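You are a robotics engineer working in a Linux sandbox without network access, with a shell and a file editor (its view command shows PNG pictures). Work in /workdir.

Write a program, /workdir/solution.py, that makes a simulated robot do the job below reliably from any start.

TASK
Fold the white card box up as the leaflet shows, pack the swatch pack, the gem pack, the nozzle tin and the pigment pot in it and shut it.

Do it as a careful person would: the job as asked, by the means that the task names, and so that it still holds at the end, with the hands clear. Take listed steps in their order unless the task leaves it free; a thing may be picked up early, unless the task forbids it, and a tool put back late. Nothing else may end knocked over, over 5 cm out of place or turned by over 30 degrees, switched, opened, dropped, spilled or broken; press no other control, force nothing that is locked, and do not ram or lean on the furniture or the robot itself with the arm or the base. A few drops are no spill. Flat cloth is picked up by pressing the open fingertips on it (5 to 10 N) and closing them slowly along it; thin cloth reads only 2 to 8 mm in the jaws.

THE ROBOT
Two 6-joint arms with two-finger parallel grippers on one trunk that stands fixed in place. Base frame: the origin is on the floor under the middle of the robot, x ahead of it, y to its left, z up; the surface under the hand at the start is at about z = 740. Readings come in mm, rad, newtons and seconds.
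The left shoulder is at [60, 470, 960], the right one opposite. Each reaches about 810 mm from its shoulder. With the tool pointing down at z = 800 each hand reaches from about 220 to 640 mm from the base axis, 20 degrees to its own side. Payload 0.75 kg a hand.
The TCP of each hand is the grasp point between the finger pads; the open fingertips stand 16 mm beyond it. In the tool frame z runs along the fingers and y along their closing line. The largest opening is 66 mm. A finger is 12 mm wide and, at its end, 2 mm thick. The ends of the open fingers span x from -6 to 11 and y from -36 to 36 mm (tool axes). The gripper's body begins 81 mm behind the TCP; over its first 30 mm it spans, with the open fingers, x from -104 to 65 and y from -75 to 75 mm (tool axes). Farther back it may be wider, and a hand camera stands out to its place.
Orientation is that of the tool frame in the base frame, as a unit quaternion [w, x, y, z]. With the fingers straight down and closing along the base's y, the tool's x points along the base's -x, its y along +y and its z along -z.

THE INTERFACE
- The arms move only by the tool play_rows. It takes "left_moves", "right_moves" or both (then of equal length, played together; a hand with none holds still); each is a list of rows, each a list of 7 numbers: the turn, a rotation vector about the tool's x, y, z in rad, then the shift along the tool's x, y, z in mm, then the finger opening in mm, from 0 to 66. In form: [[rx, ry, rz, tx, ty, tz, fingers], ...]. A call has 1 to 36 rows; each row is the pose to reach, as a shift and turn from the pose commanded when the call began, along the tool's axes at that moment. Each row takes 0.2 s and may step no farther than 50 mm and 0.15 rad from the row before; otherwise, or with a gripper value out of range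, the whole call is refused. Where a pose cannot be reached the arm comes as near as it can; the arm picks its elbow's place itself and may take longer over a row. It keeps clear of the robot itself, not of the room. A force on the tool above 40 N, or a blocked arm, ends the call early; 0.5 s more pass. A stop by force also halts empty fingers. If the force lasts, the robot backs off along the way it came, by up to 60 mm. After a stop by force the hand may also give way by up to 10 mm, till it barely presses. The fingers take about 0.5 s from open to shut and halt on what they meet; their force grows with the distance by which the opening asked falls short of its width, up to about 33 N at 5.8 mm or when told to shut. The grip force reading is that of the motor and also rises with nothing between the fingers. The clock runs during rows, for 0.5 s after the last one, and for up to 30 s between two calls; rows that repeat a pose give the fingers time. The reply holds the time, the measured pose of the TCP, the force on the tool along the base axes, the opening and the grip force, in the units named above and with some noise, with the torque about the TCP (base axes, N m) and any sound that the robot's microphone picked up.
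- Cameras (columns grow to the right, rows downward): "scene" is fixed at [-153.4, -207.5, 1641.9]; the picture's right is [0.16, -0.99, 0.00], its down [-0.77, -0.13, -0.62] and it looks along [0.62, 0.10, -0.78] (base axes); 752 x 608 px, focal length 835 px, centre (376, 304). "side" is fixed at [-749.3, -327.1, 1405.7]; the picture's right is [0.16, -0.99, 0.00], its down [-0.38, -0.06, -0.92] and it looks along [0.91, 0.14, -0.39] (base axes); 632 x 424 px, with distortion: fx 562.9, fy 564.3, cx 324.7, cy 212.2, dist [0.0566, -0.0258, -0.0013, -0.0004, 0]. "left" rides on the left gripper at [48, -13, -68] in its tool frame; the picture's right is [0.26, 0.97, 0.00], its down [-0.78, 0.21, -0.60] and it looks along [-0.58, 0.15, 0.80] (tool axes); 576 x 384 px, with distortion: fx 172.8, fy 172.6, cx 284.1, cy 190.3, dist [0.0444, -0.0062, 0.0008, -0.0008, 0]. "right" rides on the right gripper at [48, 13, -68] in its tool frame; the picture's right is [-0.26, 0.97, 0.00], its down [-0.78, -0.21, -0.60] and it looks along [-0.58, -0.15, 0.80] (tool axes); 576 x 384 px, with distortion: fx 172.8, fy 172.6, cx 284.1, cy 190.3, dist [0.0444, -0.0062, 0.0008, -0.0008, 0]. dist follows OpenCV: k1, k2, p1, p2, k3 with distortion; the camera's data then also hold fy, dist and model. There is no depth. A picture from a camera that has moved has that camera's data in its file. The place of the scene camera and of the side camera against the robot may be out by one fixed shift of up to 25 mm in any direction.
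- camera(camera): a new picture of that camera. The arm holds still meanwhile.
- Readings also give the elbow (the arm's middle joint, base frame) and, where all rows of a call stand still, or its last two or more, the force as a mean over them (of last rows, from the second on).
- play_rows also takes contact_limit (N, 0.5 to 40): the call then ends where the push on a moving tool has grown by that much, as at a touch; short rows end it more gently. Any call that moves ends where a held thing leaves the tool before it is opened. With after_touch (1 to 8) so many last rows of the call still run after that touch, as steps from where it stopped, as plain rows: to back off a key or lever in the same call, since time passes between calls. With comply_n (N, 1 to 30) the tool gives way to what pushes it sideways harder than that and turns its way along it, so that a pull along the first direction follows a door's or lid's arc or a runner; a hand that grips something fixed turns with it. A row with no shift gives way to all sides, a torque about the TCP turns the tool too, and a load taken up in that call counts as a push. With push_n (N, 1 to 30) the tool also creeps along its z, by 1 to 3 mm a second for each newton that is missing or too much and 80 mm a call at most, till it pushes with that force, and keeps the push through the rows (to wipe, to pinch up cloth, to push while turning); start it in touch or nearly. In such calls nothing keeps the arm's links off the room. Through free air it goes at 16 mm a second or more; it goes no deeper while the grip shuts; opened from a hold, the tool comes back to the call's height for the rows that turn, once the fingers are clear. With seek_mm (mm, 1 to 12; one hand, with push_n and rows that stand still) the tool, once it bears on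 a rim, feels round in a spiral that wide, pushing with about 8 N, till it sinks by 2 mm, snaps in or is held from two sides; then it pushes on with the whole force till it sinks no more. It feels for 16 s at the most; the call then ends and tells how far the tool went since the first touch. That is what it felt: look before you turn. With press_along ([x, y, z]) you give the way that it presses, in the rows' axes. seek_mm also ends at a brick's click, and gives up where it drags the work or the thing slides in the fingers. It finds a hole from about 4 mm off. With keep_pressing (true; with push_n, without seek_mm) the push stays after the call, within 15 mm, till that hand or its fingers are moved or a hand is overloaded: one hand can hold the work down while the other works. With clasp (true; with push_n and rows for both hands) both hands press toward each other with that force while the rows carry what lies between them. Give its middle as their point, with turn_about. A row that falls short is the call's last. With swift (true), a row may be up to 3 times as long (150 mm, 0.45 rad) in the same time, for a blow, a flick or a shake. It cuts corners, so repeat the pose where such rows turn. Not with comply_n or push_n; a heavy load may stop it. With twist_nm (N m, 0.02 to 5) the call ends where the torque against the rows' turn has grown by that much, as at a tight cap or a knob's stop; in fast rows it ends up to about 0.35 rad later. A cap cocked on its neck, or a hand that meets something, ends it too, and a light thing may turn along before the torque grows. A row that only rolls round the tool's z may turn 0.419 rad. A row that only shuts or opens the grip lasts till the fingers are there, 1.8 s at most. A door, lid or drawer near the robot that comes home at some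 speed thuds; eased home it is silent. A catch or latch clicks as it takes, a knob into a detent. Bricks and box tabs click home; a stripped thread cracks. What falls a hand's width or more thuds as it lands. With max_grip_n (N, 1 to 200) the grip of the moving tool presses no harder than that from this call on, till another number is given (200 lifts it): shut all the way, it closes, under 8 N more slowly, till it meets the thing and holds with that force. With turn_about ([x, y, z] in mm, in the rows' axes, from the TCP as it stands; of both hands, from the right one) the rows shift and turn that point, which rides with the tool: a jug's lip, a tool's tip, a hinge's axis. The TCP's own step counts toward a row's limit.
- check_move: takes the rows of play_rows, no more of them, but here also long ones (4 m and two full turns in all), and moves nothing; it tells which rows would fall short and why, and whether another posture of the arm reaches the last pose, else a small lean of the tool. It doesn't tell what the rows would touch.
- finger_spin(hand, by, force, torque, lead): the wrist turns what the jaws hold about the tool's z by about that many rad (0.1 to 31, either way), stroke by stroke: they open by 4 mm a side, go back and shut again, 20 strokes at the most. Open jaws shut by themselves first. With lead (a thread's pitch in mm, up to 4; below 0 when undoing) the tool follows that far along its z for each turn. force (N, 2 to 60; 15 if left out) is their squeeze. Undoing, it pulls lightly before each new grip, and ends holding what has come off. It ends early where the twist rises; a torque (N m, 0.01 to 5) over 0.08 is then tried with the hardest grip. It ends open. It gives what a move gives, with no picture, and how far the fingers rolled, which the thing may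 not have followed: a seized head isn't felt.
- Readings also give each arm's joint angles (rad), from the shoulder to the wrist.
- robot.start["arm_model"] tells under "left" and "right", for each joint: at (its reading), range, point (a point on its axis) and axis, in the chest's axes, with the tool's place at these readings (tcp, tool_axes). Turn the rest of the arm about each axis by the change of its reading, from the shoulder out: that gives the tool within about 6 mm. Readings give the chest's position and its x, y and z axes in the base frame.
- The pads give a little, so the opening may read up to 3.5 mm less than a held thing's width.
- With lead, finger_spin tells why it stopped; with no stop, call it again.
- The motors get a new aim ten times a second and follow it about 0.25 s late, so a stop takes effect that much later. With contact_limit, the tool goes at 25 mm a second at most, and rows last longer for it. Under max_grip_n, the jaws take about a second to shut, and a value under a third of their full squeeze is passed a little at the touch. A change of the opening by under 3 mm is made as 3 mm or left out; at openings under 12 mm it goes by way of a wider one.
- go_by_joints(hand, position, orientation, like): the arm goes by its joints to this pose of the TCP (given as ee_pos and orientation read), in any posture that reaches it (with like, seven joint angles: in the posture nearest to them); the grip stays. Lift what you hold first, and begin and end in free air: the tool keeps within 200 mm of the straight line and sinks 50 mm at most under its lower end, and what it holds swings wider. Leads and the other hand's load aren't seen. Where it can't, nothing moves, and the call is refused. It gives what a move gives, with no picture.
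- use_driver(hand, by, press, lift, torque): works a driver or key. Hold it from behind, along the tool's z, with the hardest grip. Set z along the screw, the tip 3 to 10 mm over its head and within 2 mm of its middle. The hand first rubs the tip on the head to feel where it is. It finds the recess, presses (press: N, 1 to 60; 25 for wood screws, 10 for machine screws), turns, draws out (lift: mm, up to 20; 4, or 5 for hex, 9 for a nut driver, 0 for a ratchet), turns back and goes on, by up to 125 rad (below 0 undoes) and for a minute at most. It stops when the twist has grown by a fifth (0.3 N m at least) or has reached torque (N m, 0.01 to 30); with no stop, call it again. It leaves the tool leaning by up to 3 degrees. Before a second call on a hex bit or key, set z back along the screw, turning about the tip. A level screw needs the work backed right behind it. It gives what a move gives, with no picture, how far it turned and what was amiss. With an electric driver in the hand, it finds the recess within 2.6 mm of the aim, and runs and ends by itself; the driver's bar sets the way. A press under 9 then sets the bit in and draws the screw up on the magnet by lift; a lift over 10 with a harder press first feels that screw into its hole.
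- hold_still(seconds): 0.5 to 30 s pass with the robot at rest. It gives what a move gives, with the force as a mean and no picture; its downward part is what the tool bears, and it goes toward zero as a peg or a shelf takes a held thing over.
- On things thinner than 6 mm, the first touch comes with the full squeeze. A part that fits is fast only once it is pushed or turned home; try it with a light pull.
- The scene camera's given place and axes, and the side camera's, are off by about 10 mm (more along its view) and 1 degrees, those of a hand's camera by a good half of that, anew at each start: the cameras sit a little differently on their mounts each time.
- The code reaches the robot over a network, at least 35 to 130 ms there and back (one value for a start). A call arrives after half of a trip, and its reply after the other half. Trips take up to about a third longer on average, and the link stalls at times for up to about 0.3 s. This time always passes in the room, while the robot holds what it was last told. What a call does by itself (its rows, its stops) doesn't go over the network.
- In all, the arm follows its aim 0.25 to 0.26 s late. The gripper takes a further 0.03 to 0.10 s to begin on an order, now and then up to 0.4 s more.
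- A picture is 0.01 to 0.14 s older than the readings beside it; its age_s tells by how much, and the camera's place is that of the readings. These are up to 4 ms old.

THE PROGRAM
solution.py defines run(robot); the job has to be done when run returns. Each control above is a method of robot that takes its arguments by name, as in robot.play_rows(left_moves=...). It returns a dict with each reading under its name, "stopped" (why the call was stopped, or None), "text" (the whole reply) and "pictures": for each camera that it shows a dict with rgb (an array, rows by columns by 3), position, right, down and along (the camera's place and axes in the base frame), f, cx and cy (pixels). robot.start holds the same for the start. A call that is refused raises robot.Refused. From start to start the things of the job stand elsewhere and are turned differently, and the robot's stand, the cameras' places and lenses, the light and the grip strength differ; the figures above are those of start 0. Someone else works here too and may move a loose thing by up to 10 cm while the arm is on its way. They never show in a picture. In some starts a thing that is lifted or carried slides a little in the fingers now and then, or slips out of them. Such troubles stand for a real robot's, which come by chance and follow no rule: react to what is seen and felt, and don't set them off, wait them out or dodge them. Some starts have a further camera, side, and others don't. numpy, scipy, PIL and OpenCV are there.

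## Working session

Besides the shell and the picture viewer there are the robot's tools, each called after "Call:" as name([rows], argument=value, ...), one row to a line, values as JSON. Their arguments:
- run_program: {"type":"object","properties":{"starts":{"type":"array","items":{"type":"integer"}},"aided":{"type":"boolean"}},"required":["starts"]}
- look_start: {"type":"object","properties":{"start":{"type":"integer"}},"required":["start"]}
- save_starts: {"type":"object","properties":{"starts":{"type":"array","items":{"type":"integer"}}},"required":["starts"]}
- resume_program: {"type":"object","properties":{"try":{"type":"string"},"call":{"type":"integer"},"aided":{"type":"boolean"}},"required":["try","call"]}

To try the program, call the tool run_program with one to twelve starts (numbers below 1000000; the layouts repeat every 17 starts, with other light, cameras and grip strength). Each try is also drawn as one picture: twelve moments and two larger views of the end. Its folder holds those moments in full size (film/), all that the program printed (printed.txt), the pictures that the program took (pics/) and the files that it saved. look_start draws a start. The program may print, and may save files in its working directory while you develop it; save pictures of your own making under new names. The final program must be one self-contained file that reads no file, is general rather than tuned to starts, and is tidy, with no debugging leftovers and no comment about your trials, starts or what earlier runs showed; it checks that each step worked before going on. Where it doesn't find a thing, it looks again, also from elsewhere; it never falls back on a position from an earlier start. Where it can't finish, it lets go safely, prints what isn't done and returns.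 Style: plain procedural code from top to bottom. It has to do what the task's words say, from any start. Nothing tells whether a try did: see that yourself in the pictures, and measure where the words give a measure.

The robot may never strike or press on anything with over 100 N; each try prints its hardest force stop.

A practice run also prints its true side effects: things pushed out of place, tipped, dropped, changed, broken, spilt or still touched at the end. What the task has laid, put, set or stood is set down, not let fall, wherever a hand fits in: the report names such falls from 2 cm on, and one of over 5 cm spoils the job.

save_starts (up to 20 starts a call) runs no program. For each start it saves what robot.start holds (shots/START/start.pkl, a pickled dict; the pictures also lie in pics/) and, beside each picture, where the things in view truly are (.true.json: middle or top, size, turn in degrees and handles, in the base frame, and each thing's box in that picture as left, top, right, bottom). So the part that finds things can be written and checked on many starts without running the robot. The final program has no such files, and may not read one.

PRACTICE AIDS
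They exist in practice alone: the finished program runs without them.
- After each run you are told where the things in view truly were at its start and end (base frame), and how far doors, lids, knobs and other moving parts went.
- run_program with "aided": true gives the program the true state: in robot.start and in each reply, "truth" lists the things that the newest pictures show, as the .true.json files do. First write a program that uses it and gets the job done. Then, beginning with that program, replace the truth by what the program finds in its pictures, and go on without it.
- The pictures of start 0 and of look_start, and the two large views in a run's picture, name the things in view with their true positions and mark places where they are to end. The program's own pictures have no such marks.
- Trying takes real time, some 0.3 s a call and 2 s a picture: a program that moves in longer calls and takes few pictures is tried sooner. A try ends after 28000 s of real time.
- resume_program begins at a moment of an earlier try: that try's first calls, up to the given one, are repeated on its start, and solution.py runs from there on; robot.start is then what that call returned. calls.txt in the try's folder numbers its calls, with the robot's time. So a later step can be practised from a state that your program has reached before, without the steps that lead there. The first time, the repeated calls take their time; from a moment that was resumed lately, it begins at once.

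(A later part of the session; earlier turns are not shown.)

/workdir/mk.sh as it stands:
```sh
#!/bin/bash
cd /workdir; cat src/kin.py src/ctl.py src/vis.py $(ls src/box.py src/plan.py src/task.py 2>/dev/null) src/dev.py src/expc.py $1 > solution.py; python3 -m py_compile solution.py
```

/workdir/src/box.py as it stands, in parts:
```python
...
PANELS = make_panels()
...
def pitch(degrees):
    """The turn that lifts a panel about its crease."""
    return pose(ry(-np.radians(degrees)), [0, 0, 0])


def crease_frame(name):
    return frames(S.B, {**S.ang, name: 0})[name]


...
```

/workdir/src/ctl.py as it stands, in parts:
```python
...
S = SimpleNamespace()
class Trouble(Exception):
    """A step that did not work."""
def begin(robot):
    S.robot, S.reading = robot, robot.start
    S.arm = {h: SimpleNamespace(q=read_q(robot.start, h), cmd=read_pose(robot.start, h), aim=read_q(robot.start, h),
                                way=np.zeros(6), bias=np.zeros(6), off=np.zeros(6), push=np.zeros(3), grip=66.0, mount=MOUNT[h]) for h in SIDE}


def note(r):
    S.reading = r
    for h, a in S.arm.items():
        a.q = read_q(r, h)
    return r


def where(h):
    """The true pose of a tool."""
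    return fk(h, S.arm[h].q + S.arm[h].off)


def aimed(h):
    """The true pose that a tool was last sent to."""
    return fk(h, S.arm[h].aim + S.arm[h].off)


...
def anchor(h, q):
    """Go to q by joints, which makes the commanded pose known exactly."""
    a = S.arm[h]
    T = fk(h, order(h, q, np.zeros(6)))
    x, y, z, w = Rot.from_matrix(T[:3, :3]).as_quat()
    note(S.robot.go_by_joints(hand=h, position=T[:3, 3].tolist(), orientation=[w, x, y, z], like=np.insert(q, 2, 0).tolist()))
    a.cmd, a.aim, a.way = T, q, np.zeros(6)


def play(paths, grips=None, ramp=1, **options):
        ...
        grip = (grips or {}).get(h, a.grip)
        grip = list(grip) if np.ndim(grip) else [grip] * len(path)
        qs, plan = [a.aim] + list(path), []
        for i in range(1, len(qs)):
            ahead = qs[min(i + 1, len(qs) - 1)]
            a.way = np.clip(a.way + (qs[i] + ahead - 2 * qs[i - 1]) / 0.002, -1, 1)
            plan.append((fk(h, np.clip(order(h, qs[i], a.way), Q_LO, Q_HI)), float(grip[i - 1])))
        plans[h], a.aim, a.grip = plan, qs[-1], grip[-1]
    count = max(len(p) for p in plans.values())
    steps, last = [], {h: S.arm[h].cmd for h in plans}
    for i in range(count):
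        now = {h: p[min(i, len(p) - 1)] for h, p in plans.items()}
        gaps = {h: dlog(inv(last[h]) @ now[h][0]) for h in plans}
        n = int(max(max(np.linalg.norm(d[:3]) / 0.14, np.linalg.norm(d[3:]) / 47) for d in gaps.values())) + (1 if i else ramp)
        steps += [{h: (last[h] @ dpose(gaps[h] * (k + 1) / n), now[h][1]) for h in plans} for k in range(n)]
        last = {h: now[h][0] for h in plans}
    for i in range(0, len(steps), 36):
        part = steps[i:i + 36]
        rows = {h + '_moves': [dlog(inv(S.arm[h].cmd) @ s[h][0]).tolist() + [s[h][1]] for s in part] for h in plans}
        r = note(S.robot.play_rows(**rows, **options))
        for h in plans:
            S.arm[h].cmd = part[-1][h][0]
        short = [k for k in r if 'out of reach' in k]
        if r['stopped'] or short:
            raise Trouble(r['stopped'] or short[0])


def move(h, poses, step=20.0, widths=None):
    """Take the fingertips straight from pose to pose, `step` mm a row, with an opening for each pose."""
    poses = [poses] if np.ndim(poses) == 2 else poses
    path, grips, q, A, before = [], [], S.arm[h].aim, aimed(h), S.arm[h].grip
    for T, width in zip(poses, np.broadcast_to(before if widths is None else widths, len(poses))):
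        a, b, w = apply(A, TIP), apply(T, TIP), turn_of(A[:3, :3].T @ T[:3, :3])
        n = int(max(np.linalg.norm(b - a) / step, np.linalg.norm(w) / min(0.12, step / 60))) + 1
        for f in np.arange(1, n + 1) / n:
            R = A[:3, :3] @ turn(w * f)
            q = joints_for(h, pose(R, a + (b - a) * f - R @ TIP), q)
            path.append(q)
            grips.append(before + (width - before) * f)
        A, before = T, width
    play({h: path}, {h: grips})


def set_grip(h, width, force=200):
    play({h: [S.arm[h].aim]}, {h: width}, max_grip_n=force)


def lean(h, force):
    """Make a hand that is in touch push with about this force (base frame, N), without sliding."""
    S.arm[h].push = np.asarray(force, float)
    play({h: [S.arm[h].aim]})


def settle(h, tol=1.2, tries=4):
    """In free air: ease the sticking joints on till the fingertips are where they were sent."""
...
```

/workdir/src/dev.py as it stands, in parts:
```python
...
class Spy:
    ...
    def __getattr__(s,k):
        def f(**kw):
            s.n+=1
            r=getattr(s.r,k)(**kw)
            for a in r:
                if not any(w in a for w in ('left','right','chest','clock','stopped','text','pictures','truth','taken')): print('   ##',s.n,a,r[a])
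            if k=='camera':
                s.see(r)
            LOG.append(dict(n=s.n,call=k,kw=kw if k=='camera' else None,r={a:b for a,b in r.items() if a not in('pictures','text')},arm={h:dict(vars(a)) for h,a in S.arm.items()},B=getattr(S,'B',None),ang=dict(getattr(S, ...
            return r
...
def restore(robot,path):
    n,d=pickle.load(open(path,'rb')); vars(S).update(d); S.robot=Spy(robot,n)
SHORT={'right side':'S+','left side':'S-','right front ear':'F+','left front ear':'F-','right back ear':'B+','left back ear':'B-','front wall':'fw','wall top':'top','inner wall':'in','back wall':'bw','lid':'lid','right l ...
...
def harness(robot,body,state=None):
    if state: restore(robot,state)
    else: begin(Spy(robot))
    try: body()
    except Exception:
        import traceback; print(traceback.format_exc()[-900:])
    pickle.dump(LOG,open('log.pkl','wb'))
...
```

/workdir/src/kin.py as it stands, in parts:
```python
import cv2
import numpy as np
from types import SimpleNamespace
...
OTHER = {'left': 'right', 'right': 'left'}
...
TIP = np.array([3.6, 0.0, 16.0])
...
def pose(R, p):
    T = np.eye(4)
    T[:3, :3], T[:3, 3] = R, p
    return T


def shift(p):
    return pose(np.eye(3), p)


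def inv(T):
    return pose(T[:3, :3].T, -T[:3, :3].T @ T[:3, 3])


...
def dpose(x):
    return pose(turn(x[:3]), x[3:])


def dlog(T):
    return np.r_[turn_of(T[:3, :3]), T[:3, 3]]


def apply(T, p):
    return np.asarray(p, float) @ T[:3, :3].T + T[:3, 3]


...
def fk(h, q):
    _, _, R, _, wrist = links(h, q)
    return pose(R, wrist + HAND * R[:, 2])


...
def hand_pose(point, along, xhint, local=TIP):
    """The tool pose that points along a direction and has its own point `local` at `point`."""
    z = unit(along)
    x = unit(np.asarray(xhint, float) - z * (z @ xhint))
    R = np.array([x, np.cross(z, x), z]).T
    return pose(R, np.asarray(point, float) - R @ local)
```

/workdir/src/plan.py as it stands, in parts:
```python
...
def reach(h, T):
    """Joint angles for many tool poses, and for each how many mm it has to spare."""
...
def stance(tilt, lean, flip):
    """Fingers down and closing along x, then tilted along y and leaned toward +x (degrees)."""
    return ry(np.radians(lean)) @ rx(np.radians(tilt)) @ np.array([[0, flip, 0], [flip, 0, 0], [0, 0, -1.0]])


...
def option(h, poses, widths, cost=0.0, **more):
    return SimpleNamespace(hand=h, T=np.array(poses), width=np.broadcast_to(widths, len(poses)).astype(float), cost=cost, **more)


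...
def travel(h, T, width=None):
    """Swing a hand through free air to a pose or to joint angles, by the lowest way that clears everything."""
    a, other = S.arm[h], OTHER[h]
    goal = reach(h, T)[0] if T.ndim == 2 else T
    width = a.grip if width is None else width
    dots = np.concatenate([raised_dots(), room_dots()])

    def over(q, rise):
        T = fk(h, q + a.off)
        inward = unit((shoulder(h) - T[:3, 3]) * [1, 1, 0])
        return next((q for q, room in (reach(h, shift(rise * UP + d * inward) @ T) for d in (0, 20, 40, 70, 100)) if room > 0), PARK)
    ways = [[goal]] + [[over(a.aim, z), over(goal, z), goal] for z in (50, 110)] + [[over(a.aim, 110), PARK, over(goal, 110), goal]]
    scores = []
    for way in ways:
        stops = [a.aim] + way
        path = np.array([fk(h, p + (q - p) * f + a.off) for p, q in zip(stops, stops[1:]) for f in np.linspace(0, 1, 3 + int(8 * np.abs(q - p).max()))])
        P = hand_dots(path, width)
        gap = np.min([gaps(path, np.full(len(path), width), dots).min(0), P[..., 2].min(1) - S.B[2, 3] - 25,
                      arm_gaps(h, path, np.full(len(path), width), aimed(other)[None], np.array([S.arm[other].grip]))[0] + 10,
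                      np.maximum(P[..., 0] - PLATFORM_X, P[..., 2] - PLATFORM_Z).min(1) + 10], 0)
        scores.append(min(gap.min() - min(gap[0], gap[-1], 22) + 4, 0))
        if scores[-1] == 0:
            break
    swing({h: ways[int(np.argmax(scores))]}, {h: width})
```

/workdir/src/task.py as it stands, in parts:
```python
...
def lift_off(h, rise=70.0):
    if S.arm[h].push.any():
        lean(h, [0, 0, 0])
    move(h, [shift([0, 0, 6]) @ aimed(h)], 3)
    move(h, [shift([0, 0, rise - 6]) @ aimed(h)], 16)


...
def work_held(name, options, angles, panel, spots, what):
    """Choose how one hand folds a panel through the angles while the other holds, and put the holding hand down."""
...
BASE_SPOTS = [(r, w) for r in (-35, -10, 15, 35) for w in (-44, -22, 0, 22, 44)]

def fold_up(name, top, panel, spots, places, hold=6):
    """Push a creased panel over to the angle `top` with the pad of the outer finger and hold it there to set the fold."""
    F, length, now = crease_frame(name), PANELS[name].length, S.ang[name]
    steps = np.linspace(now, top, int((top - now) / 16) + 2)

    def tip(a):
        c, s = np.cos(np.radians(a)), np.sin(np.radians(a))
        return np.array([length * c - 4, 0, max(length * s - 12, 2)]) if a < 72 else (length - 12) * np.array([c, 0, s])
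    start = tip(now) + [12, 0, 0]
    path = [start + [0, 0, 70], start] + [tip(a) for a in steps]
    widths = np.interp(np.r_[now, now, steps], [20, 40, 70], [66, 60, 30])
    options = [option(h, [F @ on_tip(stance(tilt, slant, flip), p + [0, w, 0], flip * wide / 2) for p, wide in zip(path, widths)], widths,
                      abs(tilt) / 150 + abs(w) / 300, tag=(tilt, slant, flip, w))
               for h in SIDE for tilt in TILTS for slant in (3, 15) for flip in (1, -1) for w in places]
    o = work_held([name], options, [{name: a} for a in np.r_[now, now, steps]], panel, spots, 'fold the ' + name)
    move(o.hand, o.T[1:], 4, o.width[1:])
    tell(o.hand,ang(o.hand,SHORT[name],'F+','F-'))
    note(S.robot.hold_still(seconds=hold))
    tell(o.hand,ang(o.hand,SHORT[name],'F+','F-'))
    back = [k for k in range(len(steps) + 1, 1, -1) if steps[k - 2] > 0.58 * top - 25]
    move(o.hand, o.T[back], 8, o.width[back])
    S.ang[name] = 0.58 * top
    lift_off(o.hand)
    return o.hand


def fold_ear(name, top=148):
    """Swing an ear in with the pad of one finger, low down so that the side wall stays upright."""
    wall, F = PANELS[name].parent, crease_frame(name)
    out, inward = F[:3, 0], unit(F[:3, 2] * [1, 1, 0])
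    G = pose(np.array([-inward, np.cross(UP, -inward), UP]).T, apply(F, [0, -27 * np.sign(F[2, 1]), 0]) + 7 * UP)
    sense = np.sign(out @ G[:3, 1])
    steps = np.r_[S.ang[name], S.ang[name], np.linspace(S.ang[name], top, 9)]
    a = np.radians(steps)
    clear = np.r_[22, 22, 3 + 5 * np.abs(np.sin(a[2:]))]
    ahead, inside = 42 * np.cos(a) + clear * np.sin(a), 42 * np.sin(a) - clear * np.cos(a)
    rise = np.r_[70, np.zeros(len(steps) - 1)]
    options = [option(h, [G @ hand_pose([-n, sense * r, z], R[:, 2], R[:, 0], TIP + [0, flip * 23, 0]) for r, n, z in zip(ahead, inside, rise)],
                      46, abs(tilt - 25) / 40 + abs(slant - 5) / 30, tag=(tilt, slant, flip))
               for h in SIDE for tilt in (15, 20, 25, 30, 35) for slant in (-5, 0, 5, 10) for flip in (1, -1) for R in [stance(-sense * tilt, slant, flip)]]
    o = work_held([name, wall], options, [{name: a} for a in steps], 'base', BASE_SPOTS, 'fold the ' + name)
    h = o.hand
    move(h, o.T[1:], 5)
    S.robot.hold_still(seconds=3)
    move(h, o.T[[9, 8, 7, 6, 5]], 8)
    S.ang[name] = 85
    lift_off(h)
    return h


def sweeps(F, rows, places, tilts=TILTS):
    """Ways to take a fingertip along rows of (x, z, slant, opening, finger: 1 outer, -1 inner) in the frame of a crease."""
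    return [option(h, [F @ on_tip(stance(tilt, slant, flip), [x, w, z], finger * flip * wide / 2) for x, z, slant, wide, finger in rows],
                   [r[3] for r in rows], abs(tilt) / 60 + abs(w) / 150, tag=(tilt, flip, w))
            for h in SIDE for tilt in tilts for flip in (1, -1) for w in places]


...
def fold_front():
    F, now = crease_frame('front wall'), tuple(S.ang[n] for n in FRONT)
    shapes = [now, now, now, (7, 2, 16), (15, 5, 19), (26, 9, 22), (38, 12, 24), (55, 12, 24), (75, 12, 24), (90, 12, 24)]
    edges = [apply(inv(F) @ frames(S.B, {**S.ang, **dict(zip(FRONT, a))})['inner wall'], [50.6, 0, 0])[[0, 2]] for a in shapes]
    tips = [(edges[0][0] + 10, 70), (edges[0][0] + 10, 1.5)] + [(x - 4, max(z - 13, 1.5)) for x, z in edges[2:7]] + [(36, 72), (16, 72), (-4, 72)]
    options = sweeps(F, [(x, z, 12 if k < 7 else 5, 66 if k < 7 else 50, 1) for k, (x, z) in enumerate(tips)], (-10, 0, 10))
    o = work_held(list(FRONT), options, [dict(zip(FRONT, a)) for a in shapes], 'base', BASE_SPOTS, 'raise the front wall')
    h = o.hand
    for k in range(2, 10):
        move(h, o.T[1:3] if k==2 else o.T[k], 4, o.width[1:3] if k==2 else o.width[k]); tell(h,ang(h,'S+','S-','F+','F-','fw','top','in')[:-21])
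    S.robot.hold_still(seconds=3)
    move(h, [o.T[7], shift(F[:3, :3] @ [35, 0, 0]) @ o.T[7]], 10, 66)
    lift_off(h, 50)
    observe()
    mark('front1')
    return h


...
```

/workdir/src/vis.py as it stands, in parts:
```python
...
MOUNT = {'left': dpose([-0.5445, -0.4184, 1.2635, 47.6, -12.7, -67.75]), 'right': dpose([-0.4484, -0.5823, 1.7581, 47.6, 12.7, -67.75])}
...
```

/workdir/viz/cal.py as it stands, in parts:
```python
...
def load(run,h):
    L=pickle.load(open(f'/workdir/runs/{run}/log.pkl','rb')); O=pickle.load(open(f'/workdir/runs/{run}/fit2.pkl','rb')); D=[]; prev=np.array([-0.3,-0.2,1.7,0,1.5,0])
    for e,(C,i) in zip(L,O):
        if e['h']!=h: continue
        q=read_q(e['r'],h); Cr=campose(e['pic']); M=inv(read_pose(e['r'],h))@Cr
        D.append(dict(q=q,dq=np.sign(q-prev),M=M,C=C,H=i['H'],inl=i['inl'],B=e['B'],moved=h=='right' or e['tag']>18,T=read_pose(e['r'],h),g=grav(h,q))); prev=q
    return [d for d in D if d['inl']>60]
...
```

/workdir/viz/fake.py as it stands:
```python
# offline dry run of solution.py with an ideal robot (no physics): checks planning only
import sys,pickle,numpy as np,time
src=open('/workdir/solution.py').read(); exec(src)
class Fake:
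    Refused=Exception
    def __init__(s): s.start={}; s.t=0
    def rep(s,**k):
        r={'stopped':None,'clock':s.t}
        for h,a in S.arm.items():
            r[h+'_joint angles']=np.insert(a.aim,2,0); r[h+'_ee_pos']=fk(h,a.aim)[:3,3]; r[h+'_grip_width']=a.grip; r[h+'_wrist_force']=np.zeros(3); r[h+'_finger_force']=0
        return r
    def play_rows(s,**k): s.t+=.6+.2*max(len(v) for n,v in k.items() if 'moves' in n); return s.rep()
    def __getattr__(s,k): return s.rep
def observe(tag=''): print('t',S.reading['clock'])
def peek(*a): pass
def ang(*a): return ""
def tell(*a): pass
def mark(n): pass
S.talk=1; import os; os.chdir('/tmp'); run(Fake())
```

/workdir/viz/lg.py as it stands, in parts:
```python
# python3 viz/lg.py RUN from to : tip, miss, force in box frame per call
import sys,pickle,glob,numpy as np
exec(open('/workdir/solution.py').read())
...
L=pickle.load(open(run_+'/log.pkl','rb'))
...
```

Call:
resume_program(try="023_start8", call=155, aided=true)

```text
start 8: the program ran to its end; ended at 552 s after 138 calls; force stops 0; side effects: none; picture: runs/032_start8/film.png
truly, at the start (base frame, mm): white card box middle [451.0, -26.0, 741.0], turned -178.0 degrees; swatch pack middle [340.0, 253.0, 750.0], turned -175.0 degrees; white card box inside top [451.0, -28.0, 743.0], turned -178.0 degrees; gem pack middle [545.0, 210.0, 750.0], turned -103.0 degrees; nozzle tin middle [527.0, 305.0, 750.0], turned 120.0 degrees; pigment pot middle [620.0, 288.0, 751.0], turned -149.0 degrees; white card box right side middle [338.0, -31.0, 741.0], turned to -0.0 degrees (shut 90.0, open 0.0); white card box right back ear middle [343.0, -133.0, 741.0], turned to 0.0 degrees (shut 90.0, open 0.0); white card box right front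 ear middle [334.0, 72.0, 741.0], turned to -0.0 degrees (shut 90.0, open 0.0); white card box back wall middle [456.0, -129.0, 741.0], turned to -0.0 degrees (shut 90.0, open 0.0); white card box front wall middle [447.0, 77.0, 741.0], turned to -0.0 degrees (shut 90.0, open 0.0); white card box wall top middle [446.0, 107.0, 741.0], turned to -0.0 degrees (shut 90.0, open 0.0); white card box inner wall middle [445.0, 137.0, 741.0], turned to -0.0 degrees (shut 90.0, open 0.0); white card box right lid wing middle [358.0, -234.0, 741.0], turned to 0.0 degrees (shut 90.0, open 0.0); white card box left side middle [564.0, -21.0, 741.0], turned to -0.0 degrees (shut 90.0, open 0.0); white card box lid middle [460.0, -227.0, 741.0], turned to 0.0 degrees (shut 90.0, open 0.0)
truly, at the end (base frame, mm): white card box middle [418.0, 18.0, 742.0], turned -174.0 degrees; swatch pack middle [340.0, 253.0, 750.0], turned -175.0 degrees; white card box inside top [418.0, 16.0, 743.0], turned -174.0 degrees; gem pack middle [545.0, 210.0, 750.0], turned -103.0 degrees; nozzle tin middle [527.0, 305.0, 750.0], turned 120.0 degrees; pigment pot middle [620.0, 288.0, 751.0], turned -149.0 degrees; white card box left back ear middle [493.0, -51.0, 776.0], turned to 84.3 degrees (shut 90.0, open 0.0); white card box right front ear middle [344.0, 87.0, 775.0], turned to 82.6 degrees (shut 90.0, open 0.0); white card box left front ear middle [477.0, 101.0, 776.0], turned to 84.3 degrees (shut 90.0, open 0.0); white card box back wall middle [429.0, -85.0, 742.0], turned to -0.0 degrees (shut 90.0, open 0.0); white card box front wall middle [407.0, 120.0, 742.0], turned to 0.0 degrees (shut 90.0, open 0.0); white card box right side middle [325.0, 8.0, 767.0], turned to 74.6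 degrees (shut 90.0, open 0.0); white card box left side middle [512.0, 28.0, 767.0], turned to 71.0 degrees (shut 90.0, open 0.0); white card box right back ear middle [361.0, -64.0, 775.0], turned to 85.5 degrees (shut 90.0, open 0.0); white card box wall top middle [404.0, 150.0, 742.0], turned to 0.1 degrees (shut 90.0, open 0.0); white card box lid middle [439.0, -182.0, 741.0], turned to 0.0 degrees (shut 90.0, open 0.0)
truly, parts that move: white card box right side turns from 90 (shut) to 0 (open) degrees: -0 at the start, -0 to 146.6 on the way, 74.6 at the end; white card box right back ear turns from 90 (shut) to 0 (open) degrees: 0 at the start, -27.9 to 150.2 on the way, 85.5 at the end; white card box right front ear turns from 90 (shut) to 0 (open) degrees: -0 at the start, -27.9 to 145.5 on the way, 82.6 at the end; white card box back wall turns from 90 (shut) to 0 (open) degrees: -0 at the start, -0 to -0 on the way, -0 at the end; white card box front wall turns from 90 (shut) to 0 (open) degrees: -0 at the start, -0 to -0 on the way, 0 at the end; white card box wall top turns from 90 (shut) to 0 (open) degrees: -0 at the start, -0 to 0.1 on the way, 0.1 at the end; white card box inner wall turns from 90 (shut) to 0 (open) degrees: -0 at the start, -0 to 11 on the way, 11 at the end; white card box right lid wing turns from 90 (shut) to 0 (open) degrees: 0 at the start, 0 to 0.1 on the way, 0.1 at the end
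  S+=141.9 F+=-13.4 F-=0.4 box 414 17 741 -174 r -17,39,33 miss 2.6,2.9,6.2 F -11,12,11 w31
  S+=146.6 F+=-27.9 F-=0.4 box 415 17 741 -174 r -17,36,30 miss 2.7,-0.3,3.3 F -6,6,9 w31
[178]  t=325: [ 415.   17. -264.] S+=87 S-=74 F+=-13 F-=0 B+=-13 B-=0 fw=0 top=0 in=11 bw=0
  S-=140.8 F+=-13.5 F-=-11.7 box 415 18 741 -174 l 41,-45,32 miss -4.2,-13.6,18.3 F 2,-3,14 w30
  S-=145.2 F+=-13.5 F-=-24.4 box 415 18 741 -174 l 41,-43,30 miss -4.2,-11.5,16.2 F 2,-4,13 w30
[204]  t=372: [ 415.   17. -264.] S+=87 S-=85 F+=-13 F-=-9 B+=-13 B-=-9 fw=0 top=0 bw=0 lid=0
== mark sides call 204 t 372.5
[226]  t=417: [ 415.   18. -264.] S+=76 S-=85 F+=82 F-=-9 B+=-13 B-=-9 fw=0 top=0 in=11 bw=0
[249]  t=461: [ 417.   20. -264.] S+=76 S-=71 F+=82 F-=84 B+=-13 B-=-9 fw=0 top=0 in=11 bw=0
[271]  t=506: [ 418.   18. -264.] S+=74 S-=71 F+=82 F-=84 B+=85 fw=0 top=0 in=11 bw=0 lid=0
[293]  t=552: [ 418.   18. -264.] S+=74 S-=71 F+=82 F-=84 B+=85 B-=84 fw=0 top=0 bw=0 lid=0
== mark ears call 293 t 551.5
```

```bash
cd /workdir && python3 - <<'E'
s=open('src/task.py').read()
s=s.replace("""    for k in range(2, 10):
        move(h, o.T[1:3] if k==2 else o.T[k], 4, o.width[1:3] if k==2 else o.width[k]); tell(h,ang(h,'S+','S-','F+','F-','fw','top','in')[:-21])
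""","""    move(h, o.T[1:], 4, o.width[1:]); tell(h,ang(h,'S+','S-','F+','F-','fw','top','in')[:-21])
""")
s=s.replace("    tell(o.hand,ang(o.hand,SHORT[name],'F+','F-'))\n    note(S.robot.hold","    note(S.robot.hold")
s=s.replace("back = [k for k in range(len(steps) + 1, 1, -1) if steps[k - 2] > 0.58 * top - 25]","back = [k for k in range(len(steps) + 1, 1, -1) if steps[k - 2] > 0.58 * top - 25] + [1] * (now > 50)")
open('src/task.py','w').write(s)
E
cat > src/exp8.py <<'E'
def op2():
    F=crease_frame('front wall')
    rows=[(85,130,25,30),(85,70,25,30),(30,80,32,60),(-5,81,36,60),(-24,75,36,48),(-28,64,24,42),(-29,54,14,40),(-30,42,8,38),(-26,30,4,32),(-18,20,0,23),(-11,17,0,14)]
    o=[o for o in sweeps(F,[r+(-1,) for r in rows],(0,),(0,)) if o.hand=='left' and o.tag[1]==1][0]; h='left'
    move(h,o.T[:2],15,o.width[:2]); settle(h)
    for k in range(2,len(rows)):
        if k==5: S.arm[h].push=np.array([0,0,-4.])
        move(h,o.T[k],4,o.width[k]); tell(h,ang(h,'S+','S-','F+','F-','fw','top','in')[:-21])
        if where(h)[2,3]-aimed(h)[2,3]>25: return
    set_grip(h,0,15); tell(h,ang(h,'S+','S-','F+','F-','fw','top','in')[:-21])
    set_grip(h,30); lift_off(h); lift_off('right'); observe(); mark('front')
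def body():
    for s in ('right side','left side'):
        h=fold_up(s,102,'base',BASE_SPOTS,(-25,0,25),3); lift_off(OTHER[h]); observe()
    mark('square')
    fold_front(); op2()
def run(robot): harness(robot,body,'/workdir/runs/032_start8/state_ears.pkl')
E
./mk.sh src/exp8.py && python3 viz/fake.py | grep -v "settle\|##"
```

```text
  pair fold the right side right (0, 15, -1, 25) [32.4 98.5 32.4 55.6] hold [ 31.5 -18.8   4.5] [-0.2  0.2 -1. ] 60.0 [42.6 57.5 99.   9.5] gap 17
t 34.00000000000001
  pair fold the left side left (-40, 15, 1, 25) [35.9 46.9 99.  22.2] hold [-5.3 42.6  3.7] [ 0.1 -0.  -1. ] 60.0 [42.5 68.3 99.  18.5] gap 23
t 58.800000000000004
  pair raise the front wall left (0, 1, -10) [62.4 65.3 99.  33.9] hold [-30.4  42.6   4.5] [ 0.3 -0.1 -1. ] 60.0 [57.1 57.5 99.   7.4] gap 12
t 86.60000000000002
t 112.00000000000001
```

Call:
resume_program(try="032_start8", call=293, aided=true)

```text
start 8: the program ran to its end; ended at 697 s after 86 calls; force stops 0; side effects: kit box is still touched; kit box front is still touched; kit box inner is still touched; picture: runs/033_start8/film.png
truly, at the start (base frame, mm): white card box middle [451.0, -26.0, 741.0], turned -178.0 degrees; swatch pack middle [340.0, 253.0, 750.0], turned -175.0 degrees; white card box inside top [451.0, -28.0, 743.0], turned -178.0 degrees; gem pack middle [545.0, 210.0, 750.0], turned -103.0 degrees; nozzle tin middle [527.0, 305.0, 750.0], turned 120.0 degrees; pigment pot middle [620.0, 288.0, 751.0], turned -149.0 degrees; white card box right side middle [338.0, -31.0, 741.0], turned to -0.0 degrees (shut 90.0, open 0.0); white card box right back ear middle [343.0, -133.0, 741.0], turned to 0.0 degrees (shut 90.0, open 0.0); white card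 box right front ear middle [334.0, 72.0, 741.0], turned to -0.0 degrees (shut 90.0, open 0.0); white card box back wall middle [456.0, -129.0, 741.0], turned to -0.0 degrees (shut 90.0, open 0.0); white card box front wall middle [447.0, 77.0, 741.0], turned to -0.0 degrees (shut 90.0, open 0.0); white card box wall top middle [446.0, 107.0, 741.0], turned to -0.0 degrees (shut 90.0, open 0.0); white card box inner wall middle [445.0, 137.0, 741.0], turned to -0.0 degrees (shut 90.0, open 0.0); white card box right lid wing middle [358.0, -234.0, 741.0], turned to 0.0 degrees (shut 90.0, open 0.0); white card box left side middle [564.0, -21.0, 741.0], turned to -0.0 degrees (shut 90.0, open 0.0); white card box lid middle [460.0, -227.0, 741.0], turned to 0.0 degrees (shut 90.0, open 0.0)
truly, at the end (base frame, mm): white card box middle [419.0, 19.0, 741.0], turned -173.0 degrees; swatch pack middle [340.0, 253.0, 750.0], turned -175.0 degrees; white card box inside top [419.0, 17.0, 743.0], turned -173.0 degrees; gem pack middle [545.0, 210.0, 750.0], turned -103.0 degrees; nozzle tin middle [527.0, 305.0, 750.0], turned 120.0 degrees; pigment pot middle [620.0, 288.0, 751.0], turned -149.0 degrees; white card box wall top middle [410.0, 92.0, 797.0], turned to 40.9 degrees (shut 90.0, open 0.0); white card box inner wall middle [413.0, 70.0, 782.0], turned to 89.6 degrees (shut 90.0, open 0.0); white card box front wall middle [410.0, 95.0, 768.0], turned to 90.6 degrees (shut 90.0, open 0.0); white card box right back ear middle [368.0, -63.0, 771.0], turned to 85.4 degrees (shut 90.0, open 0.0); white card box left front ear middle [470.0, 97.0, 771.0], turned to 92.8 degrees (shut 90.0, open 0.0); white card box back wall middle [431.0, -84.0, 742.0], turned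 to 0.0 degrees (shut 90.0, open 0.0); white card box right front ear middle [351.0, 83.0, 771.0], turned to 92.8 degrees (shut 90.0, open 0.0); white card box right side middle [330.0, 8.0, 768.0], turned to 84.4 degrees (shut 90.0, open 0.0); white card box left back ear middle [487.0, -50.0, 771.0], turned to 84.3 degrees (shut 90.0, open 0.0); white card box left side middle [507.0, 29.0, 768.0], turned to 84.4 degrees (shut 90.0, open 0.0)
truly, parts that move: white card box right side turns from 90 (shut) to 0 (open) degrees: -0 at the start, -0 to 146.6 on the way, 84.4 at the end; white card box right back ear turns from 90 (shut) to 0 (open) degrees: 0 at the start, -27.9 to 150.2 on the way, 85.4 at the end; white card box right front ear turns from 90 (shut) to 0 (open) degrees: -0 at the start, -27.9 to 145.5 on the way, 92.8 at the end; white card box back wall turns from 90 (shut) to 0 (open) degrees: -0 at the start, -0 to -0 on the way, 0 at the end; white card box front wall turns from 90 (shut) to 0 (open) degrees: -0 at the start, -0 to 91.8 on the way, 90.6 at the end; white card box wall top turns from 90 (shut) to 0 (open) degrees: -0 at the start, -0 to 45.2 on the way, 40.9 at the end; white card box inner wall turns from 90 (shut) to 0 (open) degrees: -0 at the start, -0 to 89.6 on the way, 89.6 at the end; white card box right lid wing turns from 90 (shut) to 0 (open) degrees: 0 at the start, 0 to 0.1 on the way, 0.1 at the end
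  S+=92.0 F+=82.6 F-=84.3 box 418 17 741 -174 r -19,70,46 miss 6.0,6.8,-0.4 F -9,12,5 w32
[317]  t=594: [ 419.   17. -264.] S+=88 S-=71 F+=82 F-=84 B+=85 B-=84 fw=0 top=0 in=11 bw=0
  S-=92.0 F+=82.6 F-=84.3 box 417 17 741 -173 l 22,-70,52 miss 1.3,-6.0,2.5 F -4,-9,-5 w31
[343]  t=636: [ 417.   17. -263.] S+=88 S-=85 F+=82 F-=84 B+=85 B-=84 fw=0 top=0 in=11 bw=0
== mark square call 343 t 635.8
  S+=84.9 S-=84.3 F+=88.8 F-=88.7 fw=84.3 top=7.9 in=29. l 48,-15,81 miss 0.7,-4.7,5.0 F 8,4,3 w50
[364]  t=679: [ 419.   18. -263.] S+=84 S-=84 F+=82 F-=84 B+=85 B-=84 fw=45 top=1 in=19 bw=0
== mark front1 call 364 t 678.7
  S+=83.7 S-=83.9 F+=85.3 F-=85.4 fw=65.0 top=2.1 in=20. l 132,-1,67 miss 0.4,-1.2,1.5 F 4,4,1 w60
  S+=83.5 S-=83.6 F+=89.2 F-=89.2 fw=87.8 top=2.9 in=20. l 97,-2,66 miss 1.5,-1.5,1.0 F 5,2,2 w60
  S+=83.2 S-=83.3 F+=104.7 F-=104.8 fw=91.8 top=13.5 in=36. l 74,-3,64 miss 1.6,-3.3,1.3 F 8,3,3 w46
  S+=83.1 S-=83.1 F+=100.8 F-=100.9 fw=91.5 top=28.2 in=46. l 67,-3,59 miss -0.4,-3.3,2.0 F 5,3,6 w42
  S+=83.1 S-=83.1 F+=95.3 F-=95.3 fw=90.9 top=44.7 in=49. l 67,-4,53 miss -0.5,-3.6,2.2 F 5,1,4 w42
  S+=83.5 S-=83.5 F+=94.6 F-=94.6 fw=90.9 top=45.2 in=66. l 64,-4,47 miss -1.1,-3.9,6.3 F 6,3,8 w38
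Traceback (most recent call last):
  File "solution.py", line 933, in harness
    try: body()
         ~~~~^^
  File "solution.py", line 989, in body
    fold_front(); op2()
                  ~~~^^
  File "solution.py", line 981, in op2
    move(h,o.T[k],4,o.width[k]); tell(h,ang(h,'S+','S-','F+','F-','fw','top','in')[:-21])
    ~~~~^^^^^^^^^^^^^^^^^^^^^^^
  File "solution.py", line 250, in move
    play({h: path}, {h: grips})
    ~~~~^^^^^^^^^^^^^^^^^^^^^^^
  File "solution.py", line 234, in play
    raise Trouble(r['stopped'] or short[0])
<run_path>.Trouble: stopped in row 3 (left hand): the held thing left the tool; the commanded pose is now the measured one
```

```bash
cd /workdir && python3 viz/lg.py 033 373 380; python3 - <<'E'
import pickle
L=pickle.load(open('/workdir/runs/033_start8/log.pkl','rb'))
print([(e['n'],e['r']['left_finger_force']) for e in L[-14:] if e['call']!='camera'])
E
```

```text
373 play | l [67. -3. 59.] miss [-0. -3.  2.] F [5. 3. 6.] w 42 | r [-30.  20.   4.] miss [ 2. -3.  1.] F [-4.  3. 22.] w 26
375 play | l [67. -4. 53.] miss [-0. -4.  2.] F [5. 1. 4.] w 42 | r [-30.  20.   4.] miss [ 2. -3.  1.] F [-3.  2. 22.] w 26
377 play | l [64. -4. 47.] miss [-1. -4.  6.] F [6. 3. 8.] w 38 | r [-30.  20.   4.] miss [ 2. -3.  1.] F [-2.  3. 22.] w 26
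379 play | l [62. -4. 38.] miss [-4. -4.  8.] F [-1. -0.  4.] w 32 | r [-30.  20.   5.] miss [ 2. -3.  1.] F [-3.  2.  7.] w 26
[(366, 0.1), (367, 0.0), (369, 0.1), (371, 0.1), (373, 0.6), (375, 0.6), (377, 0.0), (379, 1.3)]
```

```bash
cd /workdir && python3 - <<'E'
s=open('src/ctl.py').read()
i=s.index("    count = max(len(p) for p in plans.values())"); j=s.index("def move(")
s=s[:i]+'''    count = max(len(p) for p in plans.values())
    steps = [{h: p[min(i, len(p) - 1)] for h, p in plans.items()} for i in range(count)]
    while steps:
        steps = short_rows(steps, ramp)
        part, steps, ramp = steps[:36], steps[36:], 1
        rows = {h + '_moves': [dlog(inv(S.arm[h].cmd) @ s[h][0]).tolist() + [s[h][1]] for s in part] for h in part[0]}
        r = note(S.robot.play_rows(**rows, **options))
        fault = r['stopped'] or next((k + ' ' + r[k] for k in r if 'out of reach' in k), None)
        for h in part[0]:
            S.arm[h].cmd = part[-1][h][0]
        if r['stopped']:
            kept = {h: (a.cmd, a.grip) for h, a in S.arm.items()}
            for h, a in S.arm.items():
                a.cmd, a.adrift = fk(h, a.q), True
            if 'held thing' in fault and not S.carrying:
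                steps = [{**kept, **s} for s in part[int(re.search(r'row (\\d+)', fault + ' row 36')[1]) - 1:] + steps] or [kept]
                continue
        if fault:
            for h in part[0]:
                S.arm[h].aim, S.arm[h].push, S.arm[h].adrift = S.arm[h].q, np.zeros(3), True
            raise Trouble(fault)


def short_rows(steps, ramp):
    """Cut steps {hand: (pose, opening)} into rows that the robot takes, the first into `ramp` at least."""
    rows, last = [], {h: a.cmd for h, a in S.arm.items()}
    for step in steps:
        moves = {h: dlog(inv(last[h]) @ T) for h, (T, _) in step.items()}
        n = int(max(max(np.linalg.norm(d[:3]) / 0.14, np.linalg.norm(d[3:]) / 47) for d in moves.values())) + (1 if rows else ramp)
        rows += [{h: (last[h] @ dpose(d * (k + 1) / n), step[h][1]) for h, d in moves.items()} for k in range(n)]
        last = {h: T for h, (T, _) in step.items()}
    return rows


'''+s[j:]
s=s.replace("S.robot, S.reading = robot, robot.start","S.robot, S.reading, S.carrying = robot, robot.start, False")
s=s.replace("grip=66.0, mount=MOUNT[h])","grip=66.0, mount=MOUNT[h], adrift=True)")
s=s.replace("a.cmd, a.aim, a.way = T, q, np.zeros(6)","a.cmd, a.aim, a.way, a.adrift = T, q, np.zeros(6), False")
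open('src/ctl.py','w').write(s)
s=open('src/kin.py').read()
s=s.replace("import cv2\n","import re\nimport cv2\n",1)
open('src/kin.py','w').write(s)
s=open('src/plan.py').read()
s=s.replace("    goal = reach(h, T)[0] if T.ndim == 2 else T\n","    if a.adrift:\n        anchor(h, a.aim)\n    goal = reach(h, T)[0] if T.ndim == 2 else T\n")
open('src/plan.py','w').write(s)
s=open('src/dev.py').read()
s=s.replace("S.robot=Spy(robot,n)","S.robot=Spy(robot,n); S.carrying=False\n    for a in S.arm.values(): vars(a).setdefault('adrift',False)")
s=s.replace("            if k=='camera':\n","            if r.get('stopped'): print('   ##',s.n,r['stopped'][:70])\n            if k=='camera':\n")
open('src/dev.py','w').write(s)
s=open('src/exp8.py').read()
s=s[:s.index('def body')]+"def run(robot): harness(robot,op2,'/workdir/runs/033_start8/state_front1.pkl')\n"
s=s.replace("move(h,o.T[k],4,o.width[k]); tell(","move(h,o.T[k],4,o.width[k]); k>6 and tell(")
open('src/exp8.py','w').write(s)
E
./mk.sh src/exp8.py && python3 viz/fake.py | grep -v "settle\|##"
```

```text
t 25.400000000000006
```

Call:
resume_program(try="033_start8", call=364, aided=true)

```text
start 8: the program ran to its end; ended at 712 s after 30 calls; force stops 0; side effects: none; picture: runs/034_start8/film.png
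truly, at the start (base frame, mm): white card box middle [451.0, -26.0, 741.0], turned -178.0 degrees; swatch pack middle [340.0, 253.0, 750.0], turned -175.0 degrees; white card box inside top [451.0, -28.0, 743.0], turned -178.0 degrees; gem pack middle [545.0, 210.0, 750.0], turned -103.0 degrees; nozzle tin middle [527.0, 305.0, 750.0], turned 120.0 degrees; pigment pot middle [620.0, 288.0, 751.0], turned -149.0 degrees; white card box right side middle [338.0, -31.0, 741.0], turned to -0.0 degrees (shut 90.0, open 0.0); white card box right back ear middle [343.0, -133.0, 741.0], turned to 0.0 degrees (shut 90.0, open 0.0); white card box right front ear middle [334.0, 72.0, 741.0], turned to -0.0 degrees (shut 90.0, open 0.0); white card box back wall middle [456.0, -129.0, 741.0], turned to -0.0 degrees (shut 90.0, open 0.0); white card box front wall middle [447.0, 77.0, 741.0], turned to -0.0 degrees (shut 90.0, open 0.0); white card box wall top middle [446.0, 107.0, 741.0], turned to -0.0 degrees (shut 90.0, open 0.0); white card box inner wall middle [445.0, 137.0, 741.0], turned to -0.0 degrees (shut 90.0, open 0.0); white card box right lid wing middle [358.0, -234.0, 741.0], turned to 0.0 degrees (shut 90.0, open 0.0); white card box left side middle [564.0, -21.0, 741.0], turned to -0.0 degrees (shut 90.0, open 0.0); white card box lid middle [460.0, -227.0, 741.0], turned to 0.0 degrees (shut 90.0, open 0.0)
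truly, at the end (base frame, mm): white card box middle [420.0, 18.0, 742.0], turned -174.0 degrees; swatch pack middle [340.0, 253.0, 750.0], turned -175.0 degrees; white card box inside top [420.0, 16.0, 743.0], turned -174.0 degrees; gem pack middle [545.0, 210.0, 750.0], turned -103.0 degrees; pigment pot middle [620.0, 288.0, 751.0], turned -149.0 degrees; white card box inner wall middle [411.0, 110.0, 807.0], turned to 63.5 degrees (shut 90.0, open 0.0); white card box wall top middle [409.0, 128.0, 787.0], turned to 22.2 degrees (shut 90.0, open 0.0); white card box right back ear middle [370.0, -63.0, 769.0], turned to 85.4 degrees (shut 90.0, open 0.0); white card box front wall middle [411.0, 111.0, 762.0], turned to 51.7 degrees (shut 90.0, open 0.0); white card box left front ear middle [471.0, 100.0, 770.0], turned to 84.4 degrees (shut 90.0, open 0.0); white card box right side middle [333.0, 9.0, 768.0], turned to 87.1 degrees (shut 90.0, open 0.0); white card box right front ear middle [354.0, 87.0, 769.0], turned to 85.0 degrees (shut 90.0, open 0.0); white card box left back ear middle [487.0, -52.0, 770.0], turned to 84.3 degrees (shut 90.0, open 0.0); white card box back wall middle [431.0, -85.0, 742.0], turned to 0.0 degrees (shut 90.0, open 0.0); white card box left side middle [508.0, 27.0, 768.0], turned to 86.1 degrees (shut 90.0, open 0.0); white card box lid middle [441.0, -182.0, 741.0], turned to -0.0 degrees (shut 90.0, open 0.0)
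truly, parts that move: white card box right side turns from 90 (shut) to 0 (open) degrees: -0 at the start, -0 to 92 on the way, 87.1 at the end; white card box right back ear turns from 90 (shut) to 0 (open) degrees: 0 at the start, 0 to 85.5 on the way, 85.4 at the end; white card box right front ear turns from 90 (shut) to 0 (open) degrees: -0 at the start, -0 to 104 on the way, 85 at the end; white card box back wall turns from 90 (shut) to 0 (open) degrees: -0 at the start, -0 to -0 on the way, 0 at the end; white card box front wall turns from 90 (shut) to 0 (open) degrees: -0 at the start, -0 to 91.8 on the way, 51.7 at the end; white card box wall top turns from 90 (shut) to 0 (open) degrees: -0 at the start, -0 to 48.4 on the way, 22.2 at the end; white card box inner wall turns from 90 (shut) to 0 (open) degrees: -0 at the start, -0 to 117.2 on the way, 63.5 at the end; white card box right lid wing turns from 90 (shut) to 0 (open) degrees: 0 at the start, 0 to 0.1 on the way, 0.1 at the end
  S+=83.2 S-=83.2 F+=97.7 F-=97.8 fw=91.2 top=40.4 in=64. l 62,-7,50 miss -2.9,-7.0,9.2 F 8,4,12 w38
   ## 376 stopped in row 3 (left hand): the held thing left the tool; the comman
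  S+=84.8 S-=84.8 F+=90.4 F-=90.4 fw=89.1 top=38.8 in=97. l 63,-3,34 miss -3.1,-2.9,3.8 F 5,3,1 w32
  S+=85.6 S-=85.6 F+=91.6 F-=91.6 fw=90.5 top=39.7 in=106. l 65,-4,33 miss -5.0,-3.8,11.9 F 12,7,8 w24
  S+=86.4 S-=86.4 F+=89.6 F-=89.6 fw=89.5 top=44.3 in=114. l 68,-5,32 miss -4.2,-4.9,14.0 F 5,3,11 w17
  S+=86.8 S-=86.8 F+=90.0 F-=90.0 fw=90.1 top=44.6 in=117. l 69,-5,32 miss -4.1,-5.1,14.0 F 5,4,6 w16
[394]  t=712: [ 420.   18. -264.] S+=87 S-=86 F+=85 F-=84 B+=85 B-=84 fw=51 top=22 in=63 bw=0 lid=0
== mark front call 394 t 711.8
```

```bash
cd /workdir && python3 - <<'E'
s=open('src/task.py').read()
i=s.index('def fold_up('); j=s.index('def fold_ear(')
s=s[:i]+'''def fold_up(name, top, panel, spots, places, ease=None, hold=5):
    """Push a creased panel over to the angle `top` with the pad of the outer finger and hold it there to set the fold."""
    F, length, now = crease_frame(name), PANELS[name].length, S.ang[name]
    steps = np.linspace(now, top, int((top - now) / 16) + 2)

    def tip(a):
        c, s = np.cos(np.radians(a)), np.sin(np.radians(a))
        return (length * c - 4, max(length * s - 12, 2)) if a < 72 else ((length - 11) * c + 1.5 * s, (length - 11) * s - 1.5 * c)
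    x, z = tip(now)
    path = [(x + 12, z + 70), (x + 12, z)] + [tip(a) for a in steps]
    widths = np.interp(np.r_[now, now, steps], [20, 40, 70], [66, 60, 30])
    options = [o for slant in (3, 15) for o in sweeps(F, [(x, z, slant, wide, 1) for (x, z), wide in zip(path, widths)], places)]
    o = work_held([name], options, [{name: a} for a in np.r_[now, now, steps]], panel, spots, 'fold the ' + name)
    h, force = o.hand, 0.0
    move(h, o.T[1:], 4, o.width[1:])
    own = apply(inv(o.T[-1]) @ F, [path[-1][0], o.tag[2], path[-1][1]])
    for _ in range(5):
        x, _, z = apply(inv(F) @ where(h), own)
        short = top - np.degrees(np.arctan2(z, x) % (2 * np.pi) + 1.5 / np.hypot(x, z))
        tell(h,'short %.1f force %.1f '%(short,force)+ang(h,SHORT[name],'F+','F-')[:-21])
        if short < 2 or force > (22 if top > 120 else 2):
            break
        force += min(0.8 * short, 8 if top > 120 else 3)
        lean(h, force * (F @ pitch(top))[:3, 2])
    note(S.robot.hold_still(seconds=hold))
    tell(h,ang(h,SHORT[name],'F+','F-'))
    lean(h, [0, 0, 0])
    back = [k for k in range(len(steps) + 1, 1, -1) if steps[k - 2] > 0.58 * top - 25] + [1] * (now > 50)
    move(h, o.T[back[:-1] if ease else back], 8, o.width[back[:-1] if ease else back])
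    if ease:
        x, z = tip(ease)
        move(h, [F @ shift([x + d, o.tag[2], z - 8]) @ shift(-apply(inv(F) @ o.T[-1], own)) @ inv(F) @ o.T[-1] for d in (26, 15)], 4, 30)
    S.ang[name] = ease or 0.58 * top
    lift_off(h)
    return h


'''+s[j:]
s=s.replace("def fold_ear(name, top=148)","def fold_ear(name, top=164)")
s=s.replace("""    options = [option(h, [G @ hand_pose([-n, sense * r, z], R[:, 2], R[:, 0], TIP + [0, flip * 23, 0]) for r, n, z in zip(ahead, inside, rise)],
                      46, abs(tilt - 25) / 40 + abs(slant - 5) / 30, tag=(tilt, slant, flip))
               for h in SIDE for tilt in (15, 20, 25, 30, 35) for slant in (-5, 0, 5, 10) for flip in (1, -1) for R in [stance(-sense * tilt, slant, flip)]]
""","""    away = np.interp(steps, [90, 160], [0, -12])
    options = [option(h, [G @ shift([-n, sense * r, z]) @ pose(stance(-sense * tilt, slant + more, flip), [0, 0, 0]) @ shift(-TIP - [0, flip * 23, 0])
                          for r, n, z, more in zip(ahead, inside, rise, away)], 46, abs(tilt - 25) / 40 + abs(slant - 5) / 30, tag=(tilt, slant, flip))
               for h in SIDE for tilt in (15, 20, 25, 30, 35) for slant in (0, 5, 10) for flip in (1, -1)]
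""")
open('src/task.py','w').write(s)
s=open('src/exp8.py').read()
s=s[:s.index('def run')]+'''def body():
    for s in ('right side','left side'):
        h=fold_up(s,160,'base',BASE_SPOTS,(-50,-25,0,25,50),84); lift_off(OTHER[h]); observe()
    mark('sides')
    for ear in ('right front ear','left front ear','right back ear','left back ear'):
        h=fold_ear(ear); lift_off(OTHER[h]); observe()
    mark('ears')
    for s in ('right side','left side'):
        h=fold_up(s,95,'base',BASE_SPOTS,(-25,0,25),hold=1); lift_off(OTHER[h]); observe()
    mark('square')
    fold_front(); op2()
def run(robot): harness(robot,body,'/workdir/runs/032_start8/state_sides.pkl')
'''
open('src/exp8.py','w').write(s)
E
./mk.sh src/exp8.py && python3 viz/fake.py | grep -v "settle\|##\|^t "
```

```text
  pair fold the right side right (-10, -1, 25) [48.  73.6 37.6 53. ] hold [ 30.6 -44.5   5.3] [-0.5 -0.1 -0.9] 26.0 [50.8 28.1 99.  11.3] gap 11
  pair fold the left side left (-30, 1, 50) [33.7 38.6 99.  18.1] hold [-30.3  20.6   3.7] [ 0.1 -0.  -1. ] 60.0 [52.5 68.3 99.  16.4] gap 20
  pair fold the right front ear left (20, 0, 1) [24.9 44.3 38.5 22.9] hold [-30.6  22.6   5.3] [ 0.5  0.1 -0.9] 60.0 [74.1 31.8 99.  12.4] gap 14
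  pair fold the left front ear left (25, 5, -1) [46.2 34.3 99.  10.7] hold [-30.8 -23.3   5.3] [ 0.4 -0.1 -0.9] 60.0 [50.  31.8 99.  15.8] gap 19
  pair fold the right back ear right (30, 5, 1) [20.  25.4 60.4 16.8] hold [ 30.5 -20.5   4.5] [-0.3  0.1 -1. ] 60.0 [67.7 57.5 99.  10.1] gap 16
  pair fold the left back ear right (35, 10, -1) [28.6 22.4 99.  14.7] hold [ 30.5 -20.5   4.5] [-0.3  0.1 -1. ] 60.0 [67.7 57.5 99.  10.1] gap 16
  pair fold the right side right (0, -1, 25) [ 33.4 100.6  34.4  57.2] hold [ 31.4 -18.6   3.7] [-0.1  0.1 -1. ] 60.0 [38.9 68.3 99.  17.6] gap 12
  pair fold the left side left (-30, -1, 25) [51.8 62.1 99.  32.5] hold [-5.4 42.6  4.5] [ 0.3 -0.1 -1. ] 60.0 [58.8 57.5 97.5 19.4] gap 24
  pair raise the front wall left (0, 1, -10) [63.7 65.3 99.  33.9] hold [-30.4  42.6   4.5] [ 0.3 -0.1 -1. ] 60.0 [56.  57.5 99.   5.7] gap 12
```

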